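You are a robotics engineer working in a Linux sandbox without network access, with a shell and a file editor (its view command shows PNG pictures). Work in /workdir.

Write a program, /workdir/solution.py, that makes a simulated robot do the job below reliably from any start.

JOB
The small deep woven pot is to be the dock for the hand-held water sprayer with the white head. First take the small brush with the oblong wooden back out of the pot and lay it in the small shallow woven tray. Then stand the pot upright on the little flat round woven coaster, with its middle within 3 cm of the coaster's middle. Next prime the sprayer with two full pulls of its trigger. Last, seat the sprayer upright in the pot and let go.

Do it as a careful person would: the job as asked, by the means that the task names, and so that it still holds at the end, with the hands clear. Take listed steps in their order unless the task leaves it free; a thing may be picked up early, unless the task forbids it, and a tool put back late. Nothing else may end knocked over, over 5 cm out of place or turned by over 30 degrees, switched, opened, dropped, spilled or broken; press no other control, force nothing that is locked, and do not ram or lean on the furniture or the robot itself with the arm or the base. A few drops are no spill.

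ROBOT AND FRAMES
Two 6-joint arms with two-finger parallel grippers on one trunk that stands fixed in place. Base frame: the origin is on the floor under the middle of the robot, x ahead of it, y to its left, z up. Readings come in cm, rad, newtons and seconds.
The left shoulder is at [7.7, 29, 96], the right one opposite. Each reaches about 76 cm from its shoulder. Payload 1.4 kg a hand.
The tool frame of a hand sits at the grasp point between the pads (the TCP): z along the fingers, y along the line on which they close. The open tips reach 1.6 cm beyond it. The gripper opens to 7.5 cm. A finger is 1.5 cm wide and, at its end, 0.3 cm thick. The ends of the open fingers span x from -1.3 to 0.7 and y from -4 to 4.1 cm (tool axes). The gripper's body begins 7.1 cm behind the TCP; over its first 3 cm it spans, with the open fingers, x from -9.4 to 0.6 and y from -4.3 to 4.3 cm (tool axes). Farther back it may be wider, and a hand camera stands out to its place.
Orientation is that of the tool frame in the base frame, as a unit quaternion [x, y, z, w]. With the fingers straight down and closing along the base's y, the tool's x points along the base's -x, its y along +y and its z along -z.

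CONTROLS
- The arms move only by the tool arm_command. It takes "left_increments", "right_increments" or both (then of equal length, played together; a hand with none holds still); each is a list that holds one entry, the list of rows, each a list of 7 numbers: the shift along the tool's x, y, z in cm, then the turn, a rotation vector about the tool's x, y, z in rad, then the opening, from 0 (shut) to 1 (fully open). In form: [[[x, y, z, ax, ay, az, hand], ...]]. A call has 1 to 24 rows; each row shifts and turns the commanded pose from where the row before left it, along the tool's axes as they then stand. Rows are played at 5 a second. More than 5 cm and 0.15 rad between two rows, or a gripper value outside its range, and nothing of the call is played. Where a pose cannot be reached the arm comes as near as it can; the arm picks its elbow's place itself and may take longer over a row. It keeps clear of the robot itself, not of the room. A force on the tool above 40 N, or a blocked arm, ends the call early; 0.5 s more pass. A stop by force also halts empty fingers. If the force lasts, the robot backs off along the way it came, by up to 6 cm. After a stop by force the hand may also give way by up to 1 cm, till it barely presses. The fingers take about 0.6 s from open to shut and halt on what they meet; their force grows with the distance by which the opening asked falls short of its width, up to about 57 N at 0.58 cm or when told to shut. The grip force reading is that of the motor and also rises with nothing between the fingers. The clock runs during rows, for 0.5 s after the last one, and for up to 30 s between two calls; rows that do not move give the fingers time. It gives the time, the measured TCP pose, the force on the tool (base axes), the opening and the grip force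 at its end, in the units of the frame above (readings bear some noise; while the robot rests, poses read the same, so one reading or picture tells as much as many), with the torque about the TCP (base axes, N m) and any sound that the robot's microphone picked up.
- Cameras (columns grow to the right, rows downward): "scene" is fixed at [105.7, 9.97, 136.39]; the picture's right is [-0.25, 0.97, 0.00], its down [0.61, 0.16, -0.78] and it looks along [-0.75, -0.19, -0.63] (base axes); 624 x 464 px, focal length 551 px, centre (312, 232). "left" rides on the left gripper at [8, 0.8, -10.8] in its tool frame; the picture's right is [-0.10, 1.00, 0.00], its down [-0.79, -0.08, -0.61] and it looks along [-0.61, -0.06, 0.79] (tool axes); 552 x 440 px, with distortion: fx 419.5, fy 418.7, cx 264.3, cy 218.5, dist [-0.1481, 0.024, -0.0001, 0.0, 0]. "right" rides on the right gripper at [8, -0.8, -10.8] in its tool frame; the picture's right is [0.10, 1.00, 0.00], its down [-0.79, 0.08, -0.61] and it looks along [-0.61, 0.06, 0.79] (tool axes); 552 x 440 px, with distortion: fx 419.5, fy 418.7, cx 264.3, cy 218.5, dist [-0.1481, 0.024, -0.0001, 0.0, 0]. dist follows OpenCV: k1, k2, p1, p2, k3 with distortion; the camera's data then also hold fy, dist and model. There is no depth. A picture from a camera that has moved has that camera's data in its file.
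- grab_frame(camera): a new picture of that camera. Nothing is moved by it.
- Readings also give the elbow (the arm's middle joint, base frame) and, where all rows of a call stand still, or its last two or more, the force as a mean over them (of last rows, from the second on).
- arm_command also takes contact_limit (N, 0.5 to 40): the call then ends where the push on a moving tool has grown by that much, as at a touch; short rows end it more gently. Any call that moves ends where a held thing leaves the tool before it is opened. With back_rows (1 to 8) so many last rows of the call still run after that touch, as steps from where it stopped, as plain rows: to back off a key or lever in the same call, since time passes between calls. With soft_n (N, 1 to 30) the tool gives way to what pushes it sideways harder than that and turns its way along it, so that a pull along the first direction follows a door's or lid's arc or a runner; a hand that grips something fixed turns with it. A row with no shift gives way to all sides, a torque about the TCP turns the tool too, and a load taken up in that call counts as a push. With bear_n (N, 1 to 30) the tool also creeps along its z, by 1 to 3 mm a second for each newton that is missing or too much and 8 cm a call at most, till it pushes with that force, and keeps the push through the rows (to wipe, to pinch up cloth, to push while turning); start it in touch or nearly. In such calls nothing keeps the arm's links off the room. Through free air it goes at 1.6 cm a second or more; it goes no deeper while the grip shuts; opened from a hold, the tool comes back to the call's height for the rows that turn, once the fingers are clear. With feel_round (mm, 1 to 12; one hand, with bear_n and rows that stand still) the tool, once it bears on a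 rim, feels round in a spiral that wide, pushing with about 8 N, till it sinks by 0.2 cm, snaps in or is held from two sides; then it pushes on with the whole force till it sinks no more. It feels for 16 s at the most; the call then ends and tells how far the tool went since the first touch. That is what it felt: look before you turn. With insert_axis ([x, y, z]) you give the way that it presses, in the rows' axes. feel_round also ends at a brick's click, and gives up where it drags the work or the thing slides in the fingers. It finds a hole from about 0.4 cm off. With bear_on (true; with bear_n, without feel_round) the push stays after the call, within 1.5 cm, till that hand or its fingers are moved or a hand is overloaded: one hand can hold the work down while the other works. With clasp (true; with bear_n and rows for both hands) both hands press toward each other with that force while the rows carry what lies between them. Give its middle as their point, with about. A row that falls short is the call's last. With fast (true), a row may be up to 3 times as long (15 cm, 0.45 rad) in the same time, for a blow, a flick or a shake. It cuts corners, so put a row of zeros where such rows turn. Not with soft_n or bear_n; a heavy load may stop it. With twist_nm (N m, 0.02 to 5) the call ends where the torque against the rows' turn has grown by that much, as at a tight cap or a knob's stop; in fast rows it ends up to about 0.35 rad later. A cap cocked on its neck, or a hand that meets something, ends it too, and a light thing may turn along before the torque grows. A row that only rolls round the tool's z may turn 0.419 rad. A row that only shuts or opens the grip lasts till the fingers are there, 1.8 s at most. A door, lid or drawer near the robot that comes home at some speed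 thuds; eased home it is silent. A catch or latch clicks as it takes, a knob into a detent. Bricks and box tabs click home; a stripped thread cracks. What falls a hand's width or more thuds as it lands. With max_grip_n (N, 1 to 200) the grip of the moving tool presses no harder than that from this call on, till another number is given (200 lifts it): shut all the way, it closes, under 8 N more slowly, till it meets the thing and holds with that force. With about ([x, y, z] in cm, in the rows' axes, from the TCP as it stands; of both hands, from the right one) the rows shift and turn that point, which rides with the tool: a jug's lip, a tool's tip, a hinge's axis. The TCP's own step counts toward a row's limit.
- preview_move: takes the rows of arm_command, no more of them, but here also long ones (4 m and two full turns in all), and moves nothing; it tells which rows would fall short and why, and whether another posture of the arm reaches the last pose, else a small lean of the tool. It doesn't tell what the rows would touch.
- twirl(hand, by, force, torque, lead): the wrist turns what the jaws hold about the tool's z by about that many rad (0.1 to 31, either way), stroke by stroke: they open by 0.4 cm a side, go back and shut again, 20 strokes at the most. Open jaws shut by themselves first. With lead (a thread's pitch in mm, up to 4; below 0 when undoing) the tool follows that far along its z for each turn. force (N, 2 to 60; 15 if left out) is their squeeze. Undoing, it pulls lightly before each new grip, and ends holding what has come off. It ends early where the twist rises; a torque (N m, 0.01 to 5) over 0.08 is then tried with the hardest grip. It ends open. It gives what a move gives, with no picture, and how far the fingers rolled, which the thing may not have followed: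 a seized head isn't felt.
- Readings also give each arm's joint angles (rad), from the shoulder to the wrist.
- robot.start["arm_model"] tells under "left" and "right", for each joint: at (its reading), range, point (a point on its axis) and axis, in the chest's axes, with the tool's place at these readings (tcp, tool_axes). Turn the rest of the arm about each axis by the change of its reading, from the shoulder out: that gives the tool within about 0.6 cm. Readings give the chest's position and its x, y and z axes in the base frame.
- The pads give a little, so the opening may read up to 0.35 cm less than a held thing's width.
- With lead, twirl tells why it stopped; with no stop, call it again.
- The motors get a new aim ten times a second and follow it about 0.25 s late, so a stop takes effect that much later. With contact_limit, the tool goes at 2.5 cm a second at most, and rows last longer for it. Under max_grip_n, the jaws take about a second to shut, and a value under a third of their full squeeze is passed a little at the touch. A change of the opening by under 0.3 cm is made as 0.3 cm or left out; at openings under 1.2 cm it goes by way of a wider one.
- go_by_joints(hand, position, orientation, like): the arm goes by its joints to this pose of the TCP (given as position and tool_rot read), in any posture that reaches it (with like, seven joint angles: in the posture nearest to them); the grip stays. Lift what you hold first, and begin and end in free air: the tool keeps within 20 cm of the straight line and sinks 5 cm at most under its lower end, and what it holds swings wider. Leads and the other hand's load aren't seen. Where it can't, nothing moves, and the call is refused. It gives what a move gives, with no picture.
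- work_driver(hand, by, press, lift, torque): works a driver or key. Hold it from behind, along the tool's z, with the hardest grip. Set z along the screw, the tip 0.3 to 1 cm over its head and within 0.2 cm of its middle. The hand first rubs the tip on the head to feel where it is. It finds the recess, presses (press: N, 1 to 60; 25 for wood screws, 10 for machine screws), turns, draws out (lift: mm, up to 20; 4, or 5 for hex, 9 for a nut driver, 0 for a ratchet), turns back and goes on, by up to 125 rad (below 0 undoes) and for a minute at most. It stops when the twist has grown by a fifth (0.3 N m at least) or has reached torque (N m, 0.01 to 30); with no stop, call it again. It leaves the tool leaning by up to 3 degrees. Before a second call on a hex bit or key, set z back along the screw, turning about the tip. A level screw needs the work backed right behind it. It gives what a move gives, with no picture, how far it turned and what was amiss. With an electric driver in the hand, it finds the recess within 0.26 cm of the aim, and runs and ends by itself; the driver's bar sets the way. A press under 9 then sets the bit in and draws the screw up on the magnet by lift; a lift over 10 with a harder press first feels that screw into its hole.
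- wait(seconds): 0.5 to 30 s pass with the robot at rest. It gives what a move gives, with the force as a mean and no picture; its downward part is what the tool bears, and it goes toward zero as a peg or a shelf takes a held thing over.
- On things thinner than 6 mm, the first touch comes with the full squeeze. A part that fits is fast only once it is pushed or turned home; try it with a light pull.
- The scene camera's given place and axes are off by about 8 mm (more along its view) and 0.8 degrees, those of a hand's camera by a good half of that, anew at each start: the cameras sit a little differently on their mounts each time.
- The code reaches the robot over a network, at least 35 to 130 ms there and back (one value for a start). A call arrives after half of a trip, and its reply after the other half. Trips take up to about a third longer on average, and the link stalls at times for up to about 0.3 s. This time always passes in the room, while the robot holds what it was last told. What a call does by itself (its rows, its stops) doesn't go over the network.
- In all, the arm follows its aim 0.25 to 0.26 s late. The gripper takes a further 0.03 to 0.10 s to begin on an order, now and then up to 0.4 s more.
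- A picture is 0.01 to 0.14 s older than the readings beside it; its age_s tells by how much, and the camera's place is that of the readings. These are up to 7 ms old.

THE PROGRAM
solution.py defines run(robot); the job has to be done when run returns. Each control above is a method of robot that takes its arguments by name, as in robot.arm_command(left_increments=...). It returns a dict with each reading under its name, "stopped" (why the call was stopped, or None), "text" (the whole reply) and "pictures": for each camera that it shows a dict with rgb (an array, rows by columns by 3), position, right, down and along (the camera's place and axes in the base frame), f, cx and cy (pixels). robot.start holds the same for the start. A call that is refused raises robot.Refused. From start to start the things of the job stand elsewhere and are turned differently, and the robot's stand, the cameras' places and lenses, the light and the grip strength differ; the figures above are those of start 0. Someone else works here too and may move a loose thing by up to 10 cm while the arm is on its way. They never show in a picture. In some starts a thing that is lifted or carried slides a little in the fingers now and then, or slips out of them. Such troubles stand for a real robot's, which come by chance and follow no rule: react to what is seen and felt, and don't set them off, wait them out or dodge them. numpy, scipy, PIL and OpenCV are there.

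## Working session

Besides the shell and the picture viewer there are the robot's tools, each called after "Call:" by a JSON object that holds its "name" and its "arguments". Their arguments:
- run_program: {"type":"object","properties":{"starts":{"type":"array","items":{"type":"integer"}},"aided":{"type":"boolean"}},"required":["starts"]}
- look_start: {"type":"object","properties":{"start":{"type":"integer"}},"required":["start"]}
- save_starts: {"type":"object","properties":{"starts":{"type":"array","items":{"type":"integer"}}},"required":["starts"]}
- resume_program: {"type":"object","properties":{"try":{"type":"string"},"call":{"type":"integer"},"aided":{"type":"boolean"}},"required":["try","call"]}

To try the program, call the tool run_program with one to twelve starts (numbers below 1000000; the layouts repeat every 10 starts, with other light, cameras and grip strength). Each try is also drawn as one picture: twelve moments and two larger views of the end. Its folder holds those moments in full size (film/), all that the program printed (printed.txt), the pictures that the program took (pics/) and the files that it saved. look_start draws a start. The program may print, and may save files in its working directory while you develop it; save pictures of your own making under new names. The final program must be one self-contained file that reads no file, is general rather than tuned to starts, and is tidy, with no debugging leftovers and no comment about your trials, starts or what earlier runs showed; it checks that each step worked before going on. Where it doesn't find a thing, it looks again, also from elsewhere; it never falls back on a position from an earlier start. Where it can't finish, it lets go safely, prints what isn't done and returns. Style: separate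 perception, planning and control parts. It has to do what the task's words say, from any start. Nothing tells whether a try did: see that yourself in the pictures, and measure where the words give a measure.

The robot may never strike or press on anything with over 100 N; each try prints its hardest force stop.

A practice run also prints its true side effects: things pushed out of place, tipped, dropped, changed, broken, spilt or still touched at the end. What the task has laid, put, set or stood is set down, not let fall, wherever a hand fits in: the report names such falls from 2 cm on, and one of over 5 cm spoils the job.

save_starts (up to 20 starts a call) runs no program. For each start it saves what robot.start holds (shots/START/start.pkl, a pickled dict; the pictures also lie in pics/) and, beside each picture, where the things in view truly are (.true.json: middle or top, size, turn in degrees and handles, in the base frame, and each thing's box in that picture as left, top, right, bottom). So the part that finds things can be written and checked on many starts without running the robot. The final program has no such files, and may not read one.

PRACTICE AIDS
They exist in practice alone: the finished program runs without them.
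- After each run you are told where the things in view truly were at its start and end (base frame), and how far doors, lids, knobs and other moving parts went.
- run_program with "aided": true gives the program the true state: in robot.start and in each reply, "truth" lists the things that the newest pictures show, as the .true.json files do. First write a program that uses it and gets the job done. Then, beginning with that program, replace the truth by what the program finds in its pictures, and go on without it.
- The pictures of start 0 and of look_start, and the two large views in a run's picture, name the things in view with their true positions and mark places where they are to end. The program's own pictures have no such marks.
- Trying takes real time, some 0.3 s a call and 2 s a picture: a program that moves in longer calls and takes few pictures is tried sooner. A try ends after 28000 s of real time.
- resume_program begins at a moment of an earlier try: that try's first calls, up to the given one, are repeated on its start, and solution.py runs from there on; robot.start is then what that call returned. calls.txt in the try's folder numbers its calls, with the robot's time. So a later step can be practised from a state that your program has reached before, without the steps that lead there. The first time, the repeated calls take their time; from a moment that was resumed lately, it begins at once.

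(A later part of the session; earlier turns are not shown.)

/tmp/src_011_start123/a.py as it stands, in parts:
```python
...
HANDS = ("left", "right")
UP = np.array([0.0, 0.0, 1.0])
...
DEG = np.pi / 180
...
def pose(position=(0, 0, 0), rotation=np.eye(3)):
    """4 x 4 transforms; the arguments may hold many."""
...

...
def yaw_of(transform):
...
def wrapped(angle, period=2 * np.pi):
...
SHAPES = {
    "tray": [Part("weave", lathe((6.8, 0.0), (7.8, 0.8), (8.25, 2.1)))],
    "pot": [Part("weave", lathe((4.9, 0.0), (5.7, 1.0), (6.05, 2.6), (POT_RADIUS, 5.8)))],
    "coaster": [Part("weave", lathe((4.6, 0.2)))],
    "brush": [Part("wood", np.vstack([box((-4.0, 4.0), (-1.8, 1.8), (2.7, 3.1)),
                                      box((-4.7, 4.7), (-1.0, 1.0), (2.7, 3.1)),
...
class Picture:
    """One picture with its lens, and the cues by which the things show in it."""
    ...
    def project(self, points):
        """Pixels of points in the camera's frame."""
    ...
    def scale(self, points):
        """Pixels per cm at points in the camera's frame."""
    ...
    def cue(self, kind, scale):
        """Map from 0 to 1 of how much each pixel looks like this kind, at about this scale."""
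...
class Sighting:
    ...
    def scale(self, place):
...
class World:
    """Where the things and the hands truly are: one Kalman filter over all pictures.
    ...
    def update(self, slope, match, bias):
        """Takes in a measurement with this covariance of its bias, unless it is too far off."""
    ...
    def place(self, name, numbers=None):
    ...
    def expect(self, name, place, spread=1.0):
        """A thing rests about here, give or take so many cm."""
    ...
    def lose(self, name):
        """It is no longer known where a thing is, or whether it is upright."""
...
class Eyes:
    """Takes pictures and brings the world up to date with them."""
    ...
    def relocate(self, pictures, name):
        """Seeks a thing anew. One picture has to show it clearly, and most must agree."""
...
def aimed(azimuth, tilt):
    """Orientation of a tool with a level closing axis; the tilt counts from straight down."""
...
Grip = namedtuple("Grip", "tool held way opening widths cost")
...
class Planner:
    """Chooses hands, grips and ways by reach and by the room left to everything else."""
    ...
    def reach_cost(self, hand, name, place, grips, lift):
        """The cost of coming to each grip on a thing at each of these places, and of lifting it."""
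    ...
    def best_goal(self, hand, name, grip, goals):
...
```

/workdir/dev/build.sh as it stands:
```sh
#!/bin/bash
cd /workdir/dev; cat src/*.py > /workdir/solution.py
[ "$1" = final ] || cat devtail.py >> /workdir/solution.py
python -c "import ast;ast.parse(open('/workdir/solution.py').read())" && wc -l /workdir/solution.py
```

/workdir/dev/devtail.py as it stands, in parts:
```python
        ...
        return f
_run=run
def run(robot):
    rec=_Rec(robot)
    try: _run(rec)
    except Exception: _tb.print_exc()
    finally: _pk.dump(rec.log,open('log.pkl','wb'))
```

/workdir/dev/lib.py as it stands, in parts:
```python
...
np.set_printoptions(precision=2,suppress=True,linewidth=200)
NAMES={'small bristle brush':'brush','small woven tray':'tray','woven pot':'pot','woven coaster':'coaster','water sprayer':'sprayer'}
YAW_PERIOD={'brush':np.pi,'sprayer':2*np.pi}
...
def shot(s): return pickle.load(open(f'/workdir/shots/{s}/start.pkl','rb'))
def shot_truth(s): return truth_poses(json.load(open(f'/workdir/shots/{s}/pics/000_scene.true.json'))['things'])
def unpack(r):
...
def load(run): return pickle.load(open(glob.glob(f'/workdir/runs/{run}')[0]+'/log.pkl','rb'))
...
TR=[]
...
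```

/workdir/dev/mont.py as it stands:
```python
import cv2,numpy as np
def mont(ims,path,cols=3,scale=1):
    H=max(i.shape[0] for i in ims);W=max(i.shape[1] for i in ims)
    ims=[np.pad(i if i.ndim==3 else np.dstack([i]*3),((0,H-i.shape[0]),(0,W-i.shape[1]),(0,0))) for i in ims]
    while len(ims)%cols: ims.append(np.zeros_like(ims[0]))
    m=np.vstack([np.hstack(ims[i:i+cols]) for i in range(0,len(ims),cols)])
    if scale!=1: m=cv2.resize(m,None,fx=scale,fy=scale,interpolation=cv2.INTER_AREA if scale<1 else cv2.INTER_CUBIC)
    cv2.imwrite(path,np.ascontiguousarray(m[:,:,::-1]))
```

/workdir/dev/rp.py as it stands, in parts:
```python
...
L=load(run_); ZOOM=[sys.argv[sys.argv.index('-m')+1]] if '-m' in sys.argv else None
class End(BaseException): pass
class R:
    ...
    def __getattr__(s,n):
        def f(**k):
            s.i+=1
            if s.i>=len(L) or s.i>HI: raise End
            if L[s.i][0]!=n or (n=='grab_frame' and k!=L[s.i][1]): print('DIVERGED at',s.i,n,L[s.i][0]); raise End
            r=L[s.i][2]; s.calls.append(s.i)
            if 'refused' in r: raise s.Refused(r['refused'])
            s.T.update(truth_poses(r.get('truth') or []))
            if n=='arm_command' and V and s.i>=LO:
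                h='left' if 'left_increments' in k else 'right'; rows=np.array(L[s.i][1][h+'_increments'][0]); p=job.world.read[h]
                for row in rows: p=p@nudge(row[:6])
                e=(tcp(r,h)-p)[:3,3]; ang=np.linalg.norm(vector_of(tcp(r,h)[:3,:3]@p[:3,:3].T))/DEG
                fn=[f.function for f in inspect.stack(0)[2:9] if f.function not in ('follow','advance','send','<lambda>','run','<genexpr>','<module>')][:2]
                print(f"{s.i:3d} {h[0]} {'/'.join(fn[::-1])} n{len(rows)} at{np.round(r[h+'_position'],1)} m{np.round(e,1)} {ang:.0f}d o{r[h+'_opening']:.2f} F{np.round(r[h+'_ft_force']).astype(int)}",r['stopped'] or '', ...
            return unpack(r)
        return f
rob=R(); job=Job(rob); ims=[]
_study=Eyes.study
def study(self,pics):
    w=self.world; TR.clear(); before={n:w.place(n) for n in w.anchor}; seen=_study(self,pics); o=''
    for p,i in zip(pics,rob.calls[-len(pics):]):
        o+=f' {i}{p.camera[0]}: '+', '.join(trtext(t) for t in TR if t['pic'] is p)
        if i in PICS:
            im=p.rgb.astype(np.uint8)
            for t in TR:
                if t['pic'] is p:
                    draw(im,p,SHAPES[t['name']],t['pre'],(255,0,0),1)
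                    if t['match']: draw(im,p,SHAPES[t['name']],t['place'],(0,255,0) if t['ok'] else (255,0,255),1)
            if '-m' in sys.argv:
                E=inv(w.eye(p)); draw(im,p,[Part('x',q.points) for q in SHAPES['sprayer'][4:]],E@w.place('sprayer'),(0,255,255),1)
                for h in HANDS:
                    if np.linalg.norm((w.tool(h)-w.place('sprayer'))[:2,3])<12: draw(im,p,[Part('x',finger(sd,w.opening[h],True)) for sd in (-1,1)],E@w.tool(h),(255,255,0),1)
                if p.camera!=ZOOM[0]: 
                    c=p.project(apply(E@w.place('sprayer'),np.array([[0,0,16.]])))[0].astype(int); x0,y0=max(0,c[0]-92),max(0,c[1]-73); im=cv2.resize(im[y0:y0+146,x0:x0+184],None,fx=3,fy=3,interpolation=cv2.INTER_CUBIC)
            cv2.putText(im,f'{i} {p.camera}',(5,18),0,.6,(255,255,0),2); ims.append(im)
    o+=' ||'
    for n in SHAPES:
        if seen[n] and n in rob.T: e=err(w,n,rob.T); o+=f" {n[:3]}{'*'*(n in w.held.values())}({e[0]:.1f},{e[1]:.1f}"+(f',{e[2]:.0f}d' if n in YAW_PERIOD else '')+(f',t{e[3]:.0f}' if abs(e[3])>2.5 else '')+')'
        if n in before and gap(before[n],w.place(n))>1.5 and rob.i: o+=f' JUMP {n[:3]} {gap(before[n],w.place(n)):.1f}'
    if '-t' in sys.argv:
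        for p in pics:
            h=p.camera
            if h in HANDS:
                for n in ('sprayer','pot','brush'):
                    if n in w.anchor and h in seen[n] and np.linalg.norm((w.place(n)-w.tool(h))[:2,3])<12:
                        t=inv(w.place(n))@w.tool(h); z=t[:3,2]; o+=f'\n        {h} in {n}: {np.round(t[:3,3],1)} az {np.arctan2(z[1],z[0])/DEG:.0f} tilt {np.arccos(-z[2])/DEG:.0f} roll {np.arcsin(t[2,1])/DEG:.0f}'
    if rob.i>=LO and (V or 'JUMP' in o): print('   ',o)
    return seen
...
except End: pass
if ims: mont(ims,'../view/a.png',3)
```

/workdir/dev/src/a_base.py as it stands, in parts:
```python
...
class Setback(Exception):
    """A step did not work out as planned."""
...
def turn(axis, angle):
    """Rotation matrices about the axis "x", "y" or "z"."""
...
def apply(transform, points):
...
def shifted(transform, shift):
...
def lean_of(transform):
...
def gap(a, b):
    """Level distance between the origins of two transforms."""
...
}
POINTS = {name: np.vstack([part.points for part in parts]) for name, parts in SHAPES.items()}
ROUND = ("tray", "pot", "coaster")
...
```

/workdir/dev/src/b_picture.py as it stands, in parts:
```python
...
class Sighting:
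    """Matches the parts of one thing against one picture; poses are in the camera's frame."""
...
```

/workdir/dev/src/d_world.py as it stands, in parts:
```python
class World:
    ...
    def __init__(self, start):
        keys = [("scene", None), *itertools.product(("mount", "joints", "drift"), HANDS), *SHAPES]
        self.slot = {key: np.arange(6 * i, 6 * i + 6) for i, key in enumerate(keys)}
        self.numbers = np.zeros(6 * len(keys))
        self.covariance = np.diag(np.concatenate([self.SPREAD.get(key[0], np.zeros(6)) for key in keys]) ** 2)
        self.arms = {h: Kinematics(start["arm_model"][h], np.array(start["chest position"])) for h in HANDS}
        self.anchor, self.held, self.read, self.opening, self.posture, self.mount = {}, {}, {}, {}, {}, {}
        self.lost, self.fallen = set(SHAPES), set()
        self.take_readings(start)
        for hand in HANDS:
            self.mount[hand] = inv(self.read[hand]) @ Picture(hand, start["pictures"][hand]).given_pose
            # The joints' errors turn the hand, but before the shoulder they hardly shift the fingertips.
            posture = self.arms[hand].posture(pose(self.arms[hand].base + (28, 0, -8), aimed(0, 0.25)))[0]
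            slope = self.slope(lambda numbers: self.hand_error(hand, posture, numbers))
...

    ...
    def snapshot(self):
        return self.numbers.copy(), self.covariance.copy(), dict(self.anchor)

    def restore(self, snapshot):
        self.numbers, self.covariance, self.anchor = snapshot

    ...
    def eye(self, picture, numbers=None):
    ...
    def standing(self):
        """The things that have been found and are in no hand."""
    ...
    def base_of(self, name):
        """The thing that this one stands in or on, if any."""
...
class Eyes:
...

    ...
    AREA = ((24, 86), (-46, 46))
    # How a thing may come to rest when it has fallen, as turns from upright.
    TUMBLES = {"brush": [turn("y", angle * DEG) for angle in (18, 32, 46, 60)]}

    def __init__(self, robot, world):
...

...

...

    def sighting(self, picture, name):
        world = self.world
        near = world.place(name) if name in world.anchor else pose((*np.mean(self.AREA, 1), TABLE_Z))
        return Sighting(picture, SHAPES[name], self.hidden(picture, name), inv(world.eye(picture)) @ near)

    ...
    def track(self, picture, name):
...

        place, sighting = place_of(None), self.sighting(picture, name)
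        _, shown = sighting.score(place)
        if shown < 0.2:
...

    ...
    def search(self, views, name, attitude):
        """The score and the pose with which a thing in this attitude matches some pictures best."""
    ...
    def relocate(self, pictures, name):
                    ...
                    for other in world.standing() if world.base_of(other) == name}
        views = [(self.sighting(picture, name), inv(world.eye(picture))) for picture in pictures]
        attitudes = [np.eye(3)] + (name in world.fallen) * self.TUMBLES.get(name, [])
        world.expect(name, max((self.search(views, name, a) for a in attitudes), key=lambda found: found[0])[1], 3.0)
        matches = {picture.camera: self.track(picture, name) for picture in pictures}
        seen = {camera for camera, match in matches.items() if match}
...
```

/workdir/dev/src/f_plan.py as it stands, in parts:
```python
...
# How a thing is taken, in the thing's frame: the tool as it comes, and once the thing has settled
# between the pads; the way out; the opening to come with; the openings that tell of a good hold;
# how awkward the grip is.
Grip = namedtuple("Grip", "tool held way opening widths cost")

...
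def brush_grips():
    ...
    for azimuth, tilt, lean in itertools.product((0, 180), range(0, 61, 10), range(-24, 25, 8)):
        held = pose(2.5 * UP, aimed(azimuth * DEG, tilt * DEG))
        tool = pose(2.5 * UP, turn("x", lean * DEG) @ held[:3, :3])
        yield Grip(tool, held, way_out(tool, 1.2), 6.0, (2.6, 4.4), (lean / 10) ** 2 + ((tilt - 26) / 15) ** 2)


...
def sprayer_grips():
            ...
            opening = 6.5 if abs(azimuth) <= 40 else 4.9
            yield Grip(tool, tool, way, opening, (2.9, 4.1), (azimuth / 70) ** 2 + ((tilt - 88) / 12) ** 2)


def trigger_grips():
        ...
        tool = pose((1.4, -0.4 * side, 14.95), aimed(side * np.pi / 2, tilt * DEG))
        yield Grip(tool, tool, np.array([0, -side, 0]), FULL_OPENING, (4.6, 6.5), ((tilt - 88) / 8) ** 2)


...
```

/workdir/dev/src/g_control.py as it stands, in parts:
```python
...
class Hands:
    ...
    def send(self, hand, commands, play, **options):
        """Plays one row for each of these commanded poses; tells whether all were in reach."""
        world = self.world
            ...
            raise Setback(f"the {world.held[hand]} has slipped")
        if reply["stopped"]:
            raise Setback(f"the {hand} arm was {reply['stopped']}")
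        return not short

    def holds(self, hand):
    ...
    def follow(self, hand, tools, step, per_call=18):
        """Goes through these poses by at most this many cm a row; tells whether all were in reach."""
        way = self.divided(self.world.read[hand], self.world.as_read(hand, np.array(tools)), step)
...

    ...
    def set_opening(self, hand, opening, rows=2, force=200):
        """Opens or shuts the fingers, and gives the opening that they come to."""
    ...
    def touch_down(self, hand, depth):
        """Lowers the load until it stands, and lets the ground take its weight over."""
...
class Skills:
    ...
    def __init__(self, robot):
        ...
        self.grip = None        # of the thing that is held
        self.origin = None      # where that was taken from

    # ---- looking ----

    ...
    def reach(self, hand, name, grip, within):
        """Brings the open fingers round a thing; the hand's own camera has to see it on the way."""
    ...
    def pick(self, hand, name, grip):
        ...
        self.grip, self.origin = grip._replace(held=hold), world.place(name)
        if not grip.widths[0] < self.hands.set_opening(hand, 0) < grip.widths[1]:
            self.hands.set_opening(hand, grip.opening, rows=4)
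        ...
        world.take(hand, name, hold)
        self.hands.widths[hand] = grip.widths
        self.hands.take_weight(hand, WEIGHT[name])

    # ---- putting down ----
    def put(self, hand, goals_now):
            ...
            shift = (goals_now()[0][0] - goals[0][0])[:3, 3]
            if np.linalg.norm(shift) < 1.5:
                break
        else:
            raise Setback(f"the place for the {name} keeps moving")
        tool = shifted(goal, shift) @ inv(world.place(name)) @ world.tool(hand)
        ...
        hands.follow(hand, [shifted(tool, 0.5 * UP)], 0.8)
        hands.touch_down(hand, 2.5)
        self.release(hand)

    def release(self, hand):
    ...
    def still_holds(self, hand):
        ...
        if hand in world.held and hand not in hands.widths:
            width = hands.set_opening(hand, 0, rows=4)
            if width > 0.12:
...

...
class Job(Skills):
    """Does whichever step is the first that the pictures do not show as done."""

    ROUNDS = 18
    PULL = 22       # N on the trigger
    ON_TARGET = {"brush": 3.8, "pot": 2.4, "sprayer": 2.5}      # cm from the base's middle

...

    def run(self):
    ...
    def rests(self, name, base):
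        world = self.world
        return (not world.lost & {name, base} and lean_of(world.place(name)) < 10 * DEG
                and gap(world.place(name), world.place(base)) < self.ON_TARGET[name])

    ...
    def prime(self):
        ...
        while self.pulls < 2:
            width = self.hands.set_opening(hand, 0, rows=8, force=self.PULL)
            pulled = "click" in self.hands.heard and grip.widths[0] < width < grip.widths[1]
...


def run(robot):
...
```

```bash
cd /workdir/dev; cat > t9.py <<'E'
from lib import *
for s in range(10):
    d=shot(s); T=shot_truth(s); w=World(d); P=Planner(w); o=f'{s}'
    for n in SHAPES: w.expect(n,T[n])
    w.expect('brush',w.place('tray')); w.expect('pot',w.place('coaster'))
    gs=[]
    for az in (-20,-10,0,10,170,180,190):
        for tilt in (40,50,62,75,82,90):
            way=-np.array([np.cos(az*DEG),np.sin(az*DEG),0]); tool=pose(14.85*UP+.35*way,aimed(az*DEG,tilt*DEG)); gs.append((az,tilt,Grip(tool,tool,way,6.5,(2.9,4.1),0)))
    goals=P.goals('sprayer','pot')
    for h in HANDS:
        c=P.reach_cost(h,'sprayer',w.place('sprayer'),[g[2] for g in gs],7.9)
        r=[(round(ci,1),g[0],g[1],round(P.best_goal(h,'sprayer',g[2],goals)[0],1)) for ci,g in zip(c,gs) if np.isfinite(ci)]
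        for az in (-20,-10,0,10,170,180,190):
            q=[f'{t}:{a}+{b}' for a,z,t,b in r if z==az and a+b<12]
            if q: o+=f'\n    {h[0]} az{az} '+' '.join(q)
    print(o)
E
python t9.py 2>&1 | tail -60
```

```text
0
    r az-20 50:11.2+0.3 62:6.9+0.2 75:1.8+0.2 82:0.5+0.2 90:0.2+0.2
    r az-10 62:7.5+0.3 75:2.2+0.3 82:0.7+0.3 90:0.3+0.3
    r az0 62:8.7+0.4 75:2.5+0.4 82:0.9+0.4 90:0.6+0.5
    r az10 75:3.0+0.6 82:6.4+0.6
1
    r az-20 62:6.8+0.2 75:1.7+0.2 82:0.4+0.2 90:0.1+0.2
    r az-10 62:7.4+0.3 75:2.1+0.3 82:0.6+0.3 90:0.3+0.3
    r az0 75:2.4+0.4 82:1.0+0.4 90:1.6+0.4
    r az10 75:5.8+0.5 82:8.6+0.5
2
    r az-20 62:7.0+0.3 75:1.9+0.3 82:0.6+0.3 90:0.3+0.4
    r az-10 75:2.3+0.4 82:0.9+0.4 90:1.3+0.5
    r az0 75:7.4+0.6 82:8.7+0.6
3
    r az-20 62:10.2+0.3 75:1.9+0.2 82:0.6+0.3 90:0.3+0.3
    r az-10 75:2.3+0.4 82:0.8+0.4 90:0.9+0.4
    r az0 82:8.5+0.5 90:8.6+0.5
4
    r az-20 62:7.0+0.4 75:1.9+0.3 82:0.6+0.3 90:0.3+0.3
    r az-10 75:2.3+0.5 82:0.9+0.5 90:0.5+0.5
    r az0 75:9.4+0.6 82:1.2+0.6 90:1.2+0.6
5
    l az-20 62:8.3+0.7 75:7.2+0.7
6
    r az-20 82:8.2+0.3 90:4.0+0.3
7
    r az-20 82:6.0+0.2 90:1.7+0.2
8
    r az-20 75:7.5+0.2 82:0.8+0.2 90:0.4+0.2
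9
    r az-20 75:2.4+0.2 82:1.4+0.2 90:2.7+0.2
    r az-10 82:11.3+0.3
```

```bash
cd /workdir/dev; python q1.py 011_start123 184 189 | tail -6; python rp.py 011_start129 -v -t -r 78,112 2>&1 | cut -c1-170 | tail -42; python pr.py 011 2>&1 | tail -30 | cut -c1-220
```

```text
184 arm_ t247.2 r [59.3  6.8 89.8] o3.56 g51.1 Fz-2.3  | spr [60.2  6.5 80.1] foot 71.8 tilt 6 yaw -90.0
185 arm_ t248.9 r [59.5  7.  90.9] o6.48 g0.4 Fz1.2  | spr [60.   5.7 79.8] foot 72.0 tilt 0 yaw -88.0
186 arm_ t250.2 r [58.3  4.8 91.4] o6.48 g0.0 Fz-3.6  | spr [60.   5.7 79.8] foot 72.0 tilt 0 yaw -88.0
187 arm_ t251.7 r [56.4  2.4 90.7] o6.48 g0.0 Fz-4.3  | spr [60.   5.7 79.8] foot 72.0 tilt 0 yaw -88.0
188 arm_ t252.8 r [54.9  0.  90.4] o6.48 g0.1 Fz-2.2  | spr [60.   5.7 79.8] foot 72.0 tilt 0 yaw -88.0
189 arm_ t253.7 r [54.5 -0.7 90.7] o6.48 g0.0 Fz-2.4  | spr [60.   5.7 79.8] foot 72.0 tilt 0 yaw -88.0
     77s: tra 60/1.00, pot 60/1.00, bru 58/0.97, spr 134/0.96 78l: spr 135/0.84 || tra(-0.7,0.3) pot(-0.4,0.3) bru(-0.3,0.6,0d) spr(-1.1,0.3,0d)
        left in sprayer: [ 1.9  9.6 15. ] az -91 tilt 84 roll 0
 79 l reach/settle n4 at[53.8 16.6 86.8] m[-0.3 -0.   0.1] 1d o7.49 F[-4  2  3]   
     80l: spr 101/0.79 || spr(-1.1,0.3,1d)
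        left in sprayer: [ 1.3  5.9 15.1] az -91 tilt 85 roll 0
 81 l reach/settle n2 at[56.2 16.7 86.7] m[ 0.1 -0.   0.1] 0d o7.49 F[-3  1  2]   
     82l: spr 91/0.72 || spr(-1.1,0.3,1d)
        left in sprayer: [ 1.4  3.6 14.9] az -90 tilt 84 roll -0
 83 l reach/settle n4 at[59.4 16.7 86.7] m[ 0.  -0.1 -0. ] 0d o7.49 F[-6  3  4]   
 84 l prime/set_opening n8 at[59.5 16.5 86.5] m[ 0.1 -0.2 -0.2] 2d o5.02 F[-1 -1  0]   click
 85 l prime/set_opening n8 at[59.5 16.9 86.5] m[ 0.   0.4 -0. ] 2d o7.49 F[-1  0  1]   
 86 l prime n2 at[58.9 17.2 86.4] m[-0.2 -0.1 -1.3] 2d o7.49 F[ 3 -2 -3]   
 87 l prime/set_opening n8 at[58.9 17.  86.6] m[ 0.  -0.2  0.2] 1d o4.58 F[ 1 -2  0]   click
 88 l prime/set_opening n8 at[58.9 17.2 86.6] m[0.  0.2 0. ] 1d o7.49 F[ 0 -1 -2]   
 89 l prime n1 at[59.3 17.8 86.9] m[-0.2  0.2  0.4] 1d o7.49 F[-4  1  2]   
Trying to prime the sprayer: the trigger was not pulled all the way
 90 l let_go/leave n4 at[56.5 17.6 86.4] m[ 0.3  0.1 -0.6] 1d o7.49 F[ 4 -1 -5]   
 91 l let_go/leave n3 at[53.8 17.6 87. ] m[-0.1  0.1  0.2] 0d o7.49 F[ 4 -1 -5]   
 92 l let_go/leave n3 at[51.3 17.5 86.7] m[ 0.1  0.  -0.1] 0d o7.49 F[2 0 0]   
 93 l let_go/leave n1 at[50.3 17.3 86.6] m[ 0.1 -0.1 -0.1] 0d o7.49 F[ 3 -1 -5]   
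     94s: tra 60/1.00, pot 60/1.00, bru 59/0.98, spr 142/0.95 || tra(-0.7,0.2) pot(-0.4,0.2) bru(-0.3,0.5,0d) spr(-1.1,0.2,-0d)
 95 l reach/go n5 at[50.3 19.6 87. ] m[-0.1 -0.3  0.6] 1d o7.49 F[ 2 -2 -4]   
 96 l reach/set_opening n2 at[50.3 19.6 87. ] m[ 0.  0. -0.] 0d o7.49 F[ 3 -2 -3]   
     97s: tra 60/1.00, pot 60/1.00, bru 58/0.97, spr 143/0.96 98l: spr 127/0.84 || tra(-0.7,0.2) pot(-0.5,0.2) bru(-0.3,0.5,0d) spr(-1.1,0.2,1d)
        left in sprayer: [ 1.5  9.4 15.2] az -92 tilt 78 roll -0
 99 l reach/settle n3 at[54.2 19.2 86.7] m[ 0.1 -0.1  0.4] 1d o7.49 F[-5  1  2]   
     100l: spr 107/0.77 || spr(-1.1,0.2,2d)
        left in sprayer: [ 1.5  5.5 15. ] az -91 tilt 78 roll -0
101 l reach/settle n2 at[56.  19.  86.8] m[-0.1 -0.   0.1] 0d o7.49 F[-4  1  2]   
     102l: spr 99/0.77 || spr(-1.1,0.2,2d)
        left in sprayer: [ 1.4  3.7 15. ] az -91 tilt 78 roll 0
103 l reach/settle n5 at[59.3 18.8 86.7] m[ 0.1  0.2 -0. ] 1d o7.49 F[-4  0 -1]   
104 l prime/set_opening n8 at[59.3 18.6 86.6] m[-0.  -0.2 -0.2] 1d o5.04 F[-2  0  2]   click
105 l prime/set_opening n8 at[59.3 18.8 86.6] m[ 0.   0.2 -0. ] 1d o7.46 F[-2  1  1]   
106 l prime n2 at[59.2 19.4 86.5] m[ 0.1  0.1 -0.9] 1d o7.44 F[ 2 -2 -2]   
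107 l let_go/leave n3 at[56.2 19.5 86.8] m[-0.1  0.2 -0.1] 1d o7.44 F[ 3  0 -2]   
108 l let_go/leave n3 at[53.2 19.5 86.7] m[-0.1 -0.1  0. ] 0d o7.44 F[ 3  0 -3]   
109 l let_go/leave n3 at[50.5 19.8 86.9] m[0.1 0.  0.1] 0d o7.44 F[ 2  0 -2]   
     110s: tra 60/1.00, pot 57/0.95, bru 59/0.98, spr 144/0.97, coa XX 0/0.00 || tra(-0.7,0.2) pot(-0.5,0.1) bru(-0.2,0.4,0d) spr(-1.1,0.2,-0d)
111 l watch/go n18 at[41.8 33.4 91.9] m[-0.2 -0.2 -0.4] 0d o7.44 F[ 0 -1 -2]   
112 l watch/go n8 at[30.6 34.6 97.5] m[-0.1  0.   0. ] 0d o7.44 F[ 1 -2 -2]   
011_start119 l o5.3(+0.4,+0.0 t1 y-1) o7.5(+0.5,+0.1 t0 y+0) o7.5(+0.5,+0.1 t0 y+0) o5.3(+1.1,+0.1 t2 y-1) o7.5(+1.4,+0.2 t1 y+2) o7.5(+1.6,+0.2 t0 y+1) || grip 103 az-41 o3.62 (-0.0,+0.1 t0 y+0) grip 105 az-42 o2.42 (+0
011_start120 r o5.4(+0.2,+0.0 t0 y-1) o7.5(+0.1,+0.1 t0 y+1) o7.5(+0.1,+0.1 t0 y+1) o5.5(+0.5,+0.1 t0 y+0) o7.5(+0.4,+0.1 t0 y+1) o7.5(+0.4,+0.1 t0 y+1) || grip 103 az-29 o3.55 (-0.0,+0.1 t0 y+0) 
011_start121 r o5.3(+0.2,+0.0 t0 y-1) o7.5(+0.2,+0.1 t0 y+1) o7.5(+0.1,+0.1 t0 y+1) o5.4(+0.3,+0.2 t0 y+1) o7.5(+0.3,+0.2 t0 y+2) o7.5(+0.3,+0.2 t0 y+2) || grip 105 az-33 o3.56 (+0.0,+0.0 t0 y+0) 
011_start122 r o5.3(+0.0,-0.1 t1 y-2) o7.5(-0.1,-0.0 t0 y+0) o7.5(-0.1,-0.0 t0 y+0) o5.3(+0.6,+0.1 t0 y-1) o7.5(+0.4,+0.1 t0 y+1) o7.5(+0.4,+0.1 t0 y+1) || grip 101 az-33 o3.57 (+0.0,+0.0 t0 y+0) 
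011_start123 r o5.3(+0.3,-0.1 t1 y-1) o7.5(+0.3,+0.1 t0 y+1) o7.5(+0.3,+0.1 t0 y+1) o5.4(+0.7,+0.1 t0 y+0) o7.5(+0.6,+0.1 t0 y+1) o7.5(+0.6,+0.1 t0 y+1) || grip 174 az-31 o3.56 (-0.1,-0.1 t0 y+0) grip 202 az-31 o3.56 (+0
011_start124 r o5.3(+0.4,-0.1 t1 y-1) o7.5(+0.4,+0.0 t0 y+1) o7.5(+0.4,+0.0 t0 y+1) o5.3(+0.8,+0.1 t0 y+0) o7.5(+0.6,+0.1 t0 y+1) o7.5(+0.6,+0.1 t0 y+1) || grip 102 az-40 o3.55 (+0.0,+0.0 t0 y+0) 
011_start125 no click
011_start126 l o5.3(+0.3,+0.0 t1 y-1) o7.5(+0.4,+0.0 t1 y-1) o7.5(+0.5,+0.0 t0 y-1) o5.3(+1.3,+0.0 t1 y+0) o7.5(+1.4,+0.1 t0 y+0) o7.5(+1.4,+0.1 t0 y+0) || grip 130 az-32 o3.57 (+0.1,-0.1 t0 y+0) 
011_start127 l o5.3(+0.4,+0.0 t2 y-1) o7.5(+0.5,+0.1 t0 y+0) o7.5(+0.6,+0.1 t0 y+0) o5.3(+1.1,+0.1 t3 y-1) o7.5(+1.2,+0.2 t2 y+0) o7.5(+1.4,+0.2 t0 y+0) || grip 104 az-38 o3.59 (-0.0,-0.3 t1 y+1) 
011_start128 l o5.3(+0.1,+0.0 t1 y-2) o7.4(+0.3,+0.0 t0 y-1) o7.4(+0.3,+0.0 t0 y-1) o5.4(+1.0,+0.1 t1 y-2) o7.5(+1.0,+0.2 t0 y+1) o7.5(+1.0,+0.2 t0 y+1) || grip 136 az-32 o3.57 (+0.1,+0.1 t0 y+0) grip 139 az-6 o2.13 (+0.
011_start129 l o5.0(+0.4,-0.1 t2 y-4) o7.5(+0.4,+0.1 t0 y-2) o7.5(+0.4,+0.1 t0 y-2) o4.6(+1.5,-0.1 t5 y-10) o7.5(+1.4,+0.0 t4 y-7) o7.5(+1.7,-0.1 t2 y-7) o7.5(+1.9,+0.1 t0 y-6) o7.5(+1.9,+0.1 t0 y-6) o7.5(+1.9,+0.1 t0 y-
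011_start130 r o5.3(+0.3,-0.1 t1 y-2) o7.5(+0.3,+0.1 t0 y+1) o7.5(+0.3,+0.1 t0 y+1) o5.3(+0.7,+0.1 t1 y+0) o7.5(+0.5,+0.2 t0 y+2) o7.5(+0.5,+0.2 t0 y+2) || grip 163 az-37 o3.53 (-0.0,-0.1 t1 y+0) 
```

```bash
cd /workdir/dev; cat > ed.py <<'E'
P='src/f_plan.py'; G='src/g_control.py'; D='src/d_world.py'; A='src/a_base.py'; B='src/b_picture.py'
def sub(f,a,b):
    s=open(f).read(); assert s.count(a)==1,(f,a,s.count(a)); open(f,'w').write(s.replace(a,b))
def between(f,a,b,new):
    s=open(f).read(); i=s.index(a); j=s.index(b,i); open(f,'w').write(s[:i]+new+s[j:])
E
python - <<'E'
from ed import *
# --- brush sides
sub(A,'''POINTS = {name''','''

def rolled_brush(angle):
    """The brush's parts after it has rolled over, when all of its back's edge shows."""
    back, bristles = SHAPES["brush"]
    back = back._replace(points=np.vstack([back.points, back.points[:16] - 0.55 * UP]))
    roll = pose(1.7 * UP, turn("x", angle)) @ pose(-1.7 * UP)
    return [part._replace(points=apply(roll, part.points)) for part in (back, bristles)]


# The looks that a thing may have when it has fallen: its parts, and how far it may lean on a wall.
FALLS = {"brush": list(itertools.product((SHAPES["brush"], rolled_brush(82 * DEG)), DEG * np.array([0, 18, 32, 46, 60])))}
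POINTS = {name''')
sub(D,'''        self.lost, self.fallen = set(SHAPES), set()
''','''        self.parts, self.lost, self.fallen = dict(SHAPES), set(SHAPES), set()
''')
sub(D,'''        return self.numbers.copy(), self.covariance.copy(), dict(self.anchor)''','''        return self.numbers.copy(), self.covariance.copy(), dict(self.anchor), dict(self.parts)''')
sub(D,'''self.numbers, self.covariance, self.anchor = snapshot''','''self.numbers, self.covariance, self.anchor, self.parts = snapshot''')
sub(D,'''    # How a thing may come to rest when it has fallen, as turns from upright.
    TUMBLES = {"brush": [turn("y", angle * DEG) for angle in (18, 32, 46, 60)]}
''','')
sub(D,'''    def sighting(self, picture, name):''','''    def sighting(self, picture, name, parts):''')
sub(D,'''Sighting(picture, SHAPES[name], self.hidden''','''Sighting(picture, parts, self.hidden''')
sub(D,'''self.sighting(picture, name)
        _, shown''','''self.sighting(picture, name, self.world.parts[name])
        _, shown''')
between(D,'''        views = [(self.sighting(picture, name), inv''','''        matches = {picture.camera: self.track''','''        found = []
        for parts, lean in (name in world.fallen and FALLS.get(name)) or [(world.parts[name], 0)]:
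            views = [(self.sighting(picture, name, parts), inv(world.eye(picture))) for picture in pictures]
            found.append((*self.search(views, name, turn("y", lean)), parts))
        _, place, world.parts[name] = max(found, key=lambda option: option[0])
        world.expect(name, place, 3.0)
''')
# --- grips
sub(P,'''# between the pads; the way out; the opening to come with; the openings that tell of a good hold;
# how awkward the grip is.
Grip = namedtuple("Grip", "tool held way opening widths cost")''','''# between the pads; the way out; the opening to come with; the openings that tell of a good hold;
# how awkward the grip is; the force that the fingers are limited to.
Grip = namedtuple("Grip", "tool held way opening widths cost force", defaults=[200])''')
sub(P,'''        held = pose(2.5 * UP, aimed(azimuth * DEG, tilt * DEG))
        tool = pose(2.5 * UP, turn''','''        held = pose(2.1 * UP, aimed(azimuth * DEG, tilt * DEG))
        tool = pose(2.1 * UP, turn''')
sub(P,'''(2.9, 4.1), (azimuth / 70) ** 2 + ((tilt - 88) / 12) ** 2)''','''(2.9, 4.1), (azimuth / 25) ** 2 + ((tilt - 88) / 12) ** 2, 25)''')
sub(P,'''FULL_OPENING, (4.6, 6.5), ((tilt - 88) / 8) ** 2)''','''FULL_OPENING, (3.8, 6.5), ((tilt - 88) / 8) ** 2, 22)''')
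sub(G,'''    PULL = 22       # N on the trigger
''','')
sub(G,'force=self.PULL','force=grip.force')
sub(G,'''self.hands.set_opening(hand, 0) < grip.widths[1]''','''self.hands.set_opening(hand, 0, force=grip.force) < grip.widths[1]''')
sub(G,'''hands.set_opening(hand, 0, rows=4)''','''hands.set_opening(hand, 0, rows=4, force=self.grip.force)''')
# --- blocked, carry
sub(G,'''        if reply["stopped"]:
            raise Setback(f"the {hand} arm was {reply['stopped']}")
        return not short
''','''        if reply["stopped"] and not (hand in self.widths and "blocked" in reply["stopped"]):
            raise Setback(f"the {hand} arm was {reply['stopped']}")
        return not (short or reply["stopped"])
''')
sub(G,'''"""Plays one row for each of these commanded poses; tells whether all were in reach."""''','''"""Plays one row for each of these commanded poses; tells whether the arm went all the way."""''')
sub(G,'''"""Goes through these poses by at most this many cm a row; tells whether all were in reach."""''','''"""Goes through these poses by at most this many cm a row; tells whether the arm went all the way."""''')
sub(G,'''            if np.linalg.norm(shift) < 1.5:
                break
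        else:
            raise Setback(f"the place for the {name} keeps moving")''','''            if np.linalg.norm(shift) < 1.5 and gap(way[-1], world.tool(hand)) < 2.5:
                break
        else:
            raise Setback(f"the {name} does not get to its place")''')
# --- dropped
sub(G,'''        self.origin = None      # where that was taken from
''','''        self.origin = None      # where that was taken from
        self.loose = set()      # things that were taken and have not been put down as planned
''')
sub(G,'''        self.hands.widths[hand] = grip.widths
''','''        self.hands.widths[hand] = grip.widths
        self.loose.add(name)
''')
sub(G,'''        hands.touch_down(hand, 2.5)
''','''        hands.touch_down(hand, 2.5)
        self.loose.discard(name)
''')
sub(G,'''        return (not world.lost & {name, base} and lean_of(world.place(name)) < 10 * DEG
''','''        return (not world.lost & {name, base} and name not in self.loose and lean_of(world.place(name)) < 10 * DEG
''')
s=open('devtail.py').read()
s=s.replace('''        def f(**k):
''','''        def f(**k):
            _hook(s.job,n,k)
''').replace('''    try: _run(rec)''','''    rec.job=Job(rec)
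    try: rec.job.run()''').replace('_run=run\n','')
s+='''
_MODE="@MODE@"
_S={}
def _hook(job,n,k):
    w=job.world
    if 'rng' not in _S:
        _S['rng']=r=np.random.default_rng(int(abs(w.read['left'][0,3]*977+w.read['right'][1,3]*7919)*100))
        _S['slip']={m:int(r.integers(0,{'brush':6,'pot':5,'sprayer':6}[m])) for m in ('brush','pot','sprayer') if m in _MODE}
        _S['move']={i:(m,r.uniform(4,10),r.uniform(0,6.28)) for i,m in zip((int(r.integers(2,30)),int(r.integers(2,30)),int(r.integers(35,60)),int(r.integers(70,110))),(str(r.choice(['pot','tray'])),'tray',str(r.choice(['pot','coaster'])),str(r.choice(['sprayer','sprayer','pot']))))} if 'move' in _MODE else {}
        _S['i']=0
    r=_S['rng']; _S['i']+=1
    if n!='arm_command': return
    for i in [i for i in _S['move'] if i<=_S['i']]:
        m,d,a=_S['move'].pop(i)
        if m in w.standing() and not job.exits and not any(gap(w.tool(h),w.place(m))<18 for h in HANDS):
            for o in [m]+[o for o in w.standing() if w.base_of(o)==m or o==w.base_of(m)]: w.anchor[o]=shifted(w.anchor[o],(d*np.cos(a),d*np.sin(a),0))
            print('[belief of',m,'shifted',round(d),'at call',_S['i'],']')
    for h in list(job.hands.widths):
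        m=w.held[h]; rows=k.get(h+'_increments',[[]])[0]
        if m in _S['slip'] and len(rows)>3 and 'max_grip_n' not in k:
            _S['slip'][m]-=1
            if _S['slip'][m]<0:
                del _S['slip'][m]; j=int(r.integers(0,len(rows)-1))
                for row in rows[j:j+4]: row[6]=(w.opening[h]+.55)/7.5
                print('[made',m,'slip at call',_S['i'],']')
'''
open('devtail.py','w').write(s)
s=open('rp.py').read()
s=s.replace('''            s.i+=1
''','''            if '_hook' in globals(): _hook(job,n,k)
            s.i+=1
''').replace('''class End(''','''_t=open(f'/workdir/runs/{run_}/solution.py').read()
if '_MODE=' in _t: exec(_t[_t.index('_MODE='):])
class End(''')
open('rp.py','w').write(s)
open('build.sh','w').write('''#!/bin/bash
cd /workdir/dev; cat src/*.py > /workdir/solution.py
[ "$1" = final ] || sed "s/@MODE@/$1/" devtail.py >> /workdir/solution.py
python -c "import ast;ast.parse(open('/workdir/solution.py').read())" && wc -l /workdir/solution.py
''')
E
./build.sh; python t8.py 2>&1 | tail -13 | cut -c1-200; time python rp.py 011_start125 -n -v -t -r 24,36 2>&1 | cut -c1-420 | tail
```

```text
1491 /workdir/solution.py
0 | bru 1.8 r az  90 t 20 > az  60 t 20 off0.0 z8.4,8.4,4.9 | pot 0.5 r az  30 t 45 > az  20 t 45 off0.0 z2.7,2.7,2.7 | prime 1.2 r az  -0 t 84 | spr 0.9 r az  80 t 90 > az  50 t 90 off0.0 z8.6,8.6,8.
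1 | bru 1.8 r az  90 t 20 > az  40 t 20 off0.0 z8.4,8.4,4.9 | pot 0.5 r az  30 t 45 > az  20 t 45 off0.0 z2.7,2.7,2.7 | prime 1.6 l az  -0 t 78 | spr 0.7 r az  80 t 90 > az  50 t 90 off0.0 z8.6,8.6,8.
2 | bru 2.2 r az  90 t 20 > az  40 t 20 off0.0 z8.4,8.4,4.9 | pot 0.5 r az  15 t 45 > az  15 t 45 off0.0 z2.7,2.7,2.7 | prime 0.3 r az  -0 t 90 | spr 1.4 r az  70 t 90 > az  30 t 90 off0.0 z8.6,8.6,8.
3 | bru 2.1 r az  90 t 20 > az  40 t 20 off0.0 z8.4,8.4,4.9 | pot 3.2 r az  30 t 53 > az  60 t 53 off0.0 z2.7,2.7,2.7 | prime 0.3 r az  -0 t 90 | spr 1.2 r az  70 t 90 > az  40 t 90 off0.0 z8.8,8.8,8.
4 | bru 2.1 r az  90 t 20 > az  40 t 20 off0.0 z8.4,8.4,4.9 | pot 1.5 r az  30 t 45 > az  40 t 45 off0.0 z2.7,2.7,2.7 | prime 0.3 r az  -0 t 90 | spr 1.1 r az  80 t 90 > az  40 t 90 off0.0 z8.6,8.6,8.
5 | bru 3.0 l az -90 t 30 > az -70 t 30 off0.0 z8.4,8.4,4.9 | pot 1.0 l az -30 t 45 > az -60 t 45 off0.0 z2.7,2.7,2.7 | prime 1.6 l az  -0 t 78 | spr 3.6 l az  50 t 90 > az  10 t 90 off0.0 z8.6,8.6,8.
6 | bru 3.5 r az  90 t 30 > az  30 t 30 off0.0 z8.4,8.4,4.9 | pot 21.8 r az  30 t 60 > az  60 t 60 off0.8 z2.7,2.7,2.7 | prime 0.2 l az  -0 t 90 | spr 1.8 r az  60 t 90 > az  40 t 90 off0.0 z8.7,8.7,8
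7 | bru 3.2 r az  90 t 30 > az  50 t 30 off0.0 z8.4,8.4,4.9 | pot 17.9 l az -30 t 60 > az -40 t 60 off0.8 z2.7,2.7,2.7 | prime 0.3 l az  -0 t 84 | spr 1.7 r az  60 t 90 > az  40 t 90 off0.0 z8.7,8.7,8
8 | bru 1.8 r az  90 t 20 > az  60 t 20 off0.0 z8.4,8.4,4.9 | pot 1.7 l az -45 t 45 > az -55 t 45 off0.0 z2.7,2.7,2.7 | prime 1.4 l az  -0 t 84 | spr 1.2 r az  70 t 90 > az  50 t 90 off0.0 z8.6,8.6,8.
9 | bru 2.0 r az  90 t 20 > az  40 t 20 off0.0 z8.4,8.4,4.9 | pot 0.5 r az  15 t 45 > az  15 t 45 off0.0 z2.7,2.7,2.7 | prime 0.5 l az  -0 t 84 | spr 1.7 r az  60 t 90 > az  40 t 90 off0.0 z8.6,8.6,8.
480 0.8104662895202637
1.874580572446975 right 1.360292673110962
Trying to lay the brush in the tray: the brush has slipped
 24 l release/leave n1 at[46.6 17.5 92. ] m[ 0.1 -0.2  0.4] 1d o6.00 F[ 0 -1 -1]   
     25s: tra 59/0.98, pot 59/0.98, coa 37/1.00, spr 123/0.88, bru 49/1.00 26l: tra 51/0.88, pot 17/1.00 27r: tra 42/1.00, pot 36/0.69, coa 49/0.82, spr 53/0.90, bru XX 11/0.52 || tra(-0.5,-0.3) pot(-0.2,0.1) coa(0.1,-1.0) bru(0.9,0.8,7d,t-45) JUMP bru 1.9 spr(0.2,-0.8,-1d)
        left in pot: [-0.2  1.4 19.8] az -91 tilt 31 roll -0
 28 l reach/go n18 at[31.1 33.7 97.5] m[ 0.5 -0.   0.3] 1d o6.00 F[4 2 2]   
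 29 l reach/set_opening n1 at[30.1 34.3 97.3] m[-0.2  0.   0. ] 0d o6.00 F[3 1 2]   
DIVERGED at 30 arm_command grab_frame
real	0m11.373s
user	0m10.799s
sys	0m0.837s
```

```bash
cd /workdir/dev; cat > fb.py <<'E'
"""brush attitude search on recorded pictures: fb.py RUN call,call call,call ... (replays the run's own code up to there, searches with the present code)"""
import sys,os,subprocess,pickle
run_=sys.argv[1]; groups=[[int(x) for x in g.split(',')] for g in sys.argv[2:]]
f=f'/tmp/state_{run_}.pkl'
if not os.path.exists(f): subprocess.run(['python','rp.py',run_,'-s','-r','0,400'],stdout=subprocess.DEVNULL)
from lib import *
S=pickle.load(open(f,'rb')); L=load(run_); ims=[]
for g in groups:
    w=World(unpack(L[0][2])); st,T=S[min(i for i in S if i>=g[-1])]; w.__dict__.update({k:v for k,v in st.items()}); w.parts=dict(SHAPES)
    w.anchor['brush']=w.anchor['pot'].copy() if gap(T['brush'],T['pot'])<8 else T['brush']; w.lose('brush'); e=Eyes(None,w)
    pics=[Picture(c,p) for i in g for c,p in unpack(L[i][2])['pictures'].items()]; o=[]; t0=time.time()
    for parts,lean in FALLS['brush']:
        views=[(e.sighting(p,'brush',parts),inv(w.eye(p))) for p in pics]
        sc,pl=e.search(views,'brush',turn('y',lean)); o.append((sc,[q is parts for q in dict((id(q),q) for q,_ in FALLS['brush']).values()].index(True),round(lean/DEG),round(lean_of(pl)/DEG)))
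    seen=e.relocate(pics,'brush'); pl=w.place('brush')
    tb=[t for i in range(g[-1]) for t in L[i][2].get('truth') or [] if t['name']=='small bristle brush' and 'centre' in t][-1]
    print(g,seen,' '.join(f'{s:.2f}:s{k}l{l}' for s,k,l,m in sorted(o)[::-1][:5]),'| err',np.round(apply(pl,np.array([[0,0,1.7]]))[0]-tb['centre'],1),f"yaw {wrapped(yaw_of(pl)-tb['yaw']*DEG,np.pi)/DEG:.0f} lean {lean_of(pl)/DEG:.0f} true tilt {tb['tilt']} {time.time()-t0:.1f}s")
    for p in pics:
        E=inv(w.eye(p)); c=p.project(apply(E@pl,np.array([[0,0,2.]])))[0]; s=float(p.scale((E@pl)[:3,3])); im=p.rgb.astype(np.uint8)
        M=np.array([[15/s,0,150-c[0]*15/s],[0,15/s,110-c[1]*15/s]]); cue=(p.cue('wood',s)*255).astype(np.uint8)
        a=cv2.warpAffine(im,M,(300,220),flags=cv2.INTER_CUBIC); b=cv2.cvtColor(cv2.warpAffine(cue,M,(300,220)),cv2.COLOR_GRAY2RGB)
        h=cv2.convexHull(np.round(p.project(apply(E@pl,w.parts['brush'][0].points))@M[:,:2].T+M[:,2]).astype(np.int32))
        for x in (a,b): cv2.polylines(x,[h],True,(0,255,0) if p.camera in seen else (255,0,0),1)
        cv2.putText(a,f'{g[0]} {p.camera}',(3,14),0,.5,(255,255,0),1); ims.append(np.hstack([a,b]))
mont(ims,'../view/a.png',3)
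E
python - <<'E'
s=open('rp.py').read()
s=s.replace('''    w=self.world; TR.clear();''','''    if '-s' in sys.argv: STATES[rob.i]=({k:copy.deepcopy(v) for k,v in self.world.__dict__.items() if k not in ('arms','parts')},dict(rob.T))
    w=self.world; TR.clear();''').replace('rob=R();','import copy; STATES={}\nrob=R();')
s+='''if '-s' in sys.argv: pickle.dump(STATES,open(f'/tmp/state_{run_}.pkl','wb'))
'''
open('rp.py','w').write(s)
E
cat mont.py; python fb.py 011_start125 25,26,27 30,31,32 39,40 46,47 2>&1 | tail
```

```text
import cv2,numpy as np
def mont(ims,path,cols=3,scale=1):
    H=max(i.shape[0] for i in ims);W=max(i.shape[1] for i in ims)
    ims=[np.pad(i if i.ndim==3 else np.dstack([i]*3),((0,H-i.shape[0]),(0,W-i.shape[1]),(0,0))) for i in ims]
    while len(ims)%cols: ims.append(np.zeros_like(ims[0]))
    m=np.vstack([np.hstack(ims[i:i+cols]) for i in range(0,len(ims),cols)])
    if scale!=1: m=cv2.resize(m,None,fx=scale,fy=scale,interpolation=cv2.INTER_AREA if scale<1 else cv2.INTER_CUBIC)
    cv2.imwrite(path,np.ascontiguousarray(m[:,:,::-1]))
[25, 26, 27] {'scene'} 0.78:s1l32 0.73:s1l46 0.72:s1l0 0.72:s1l18 0.66:s0l60 | err [ 1.1 -0.   2.3] yaw 8 lean 33 true tilt 78 8.7s
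[30, 31, 32] set() 1.22:s1l0 1.19:s1l18 1.13:s1l32 1.08:s1l46 1.03:s0l32 | err [ 0.7 -2.2 -0.4] yaw 80 lean 0 true tilt 78 8.6s
[39, 40] {'left', 'scene'} 1.40:s1l32 1.39:s1l46 1.37:s1l18 1.20:s1l60 1.17:s1l0 | err [ 1.3 -0.3  2.4] yaw 2 lean 32 true tilt 78 6.7s
[46, 47] set() 1.06:s1l0 1.04:s1l18 1.03:s1l32 1.02:s1l46 0.83:s0l60 | err [ 4.3 -1.5 -0.5] yaw 78 lean 10 true tilt 78 6.4s
```

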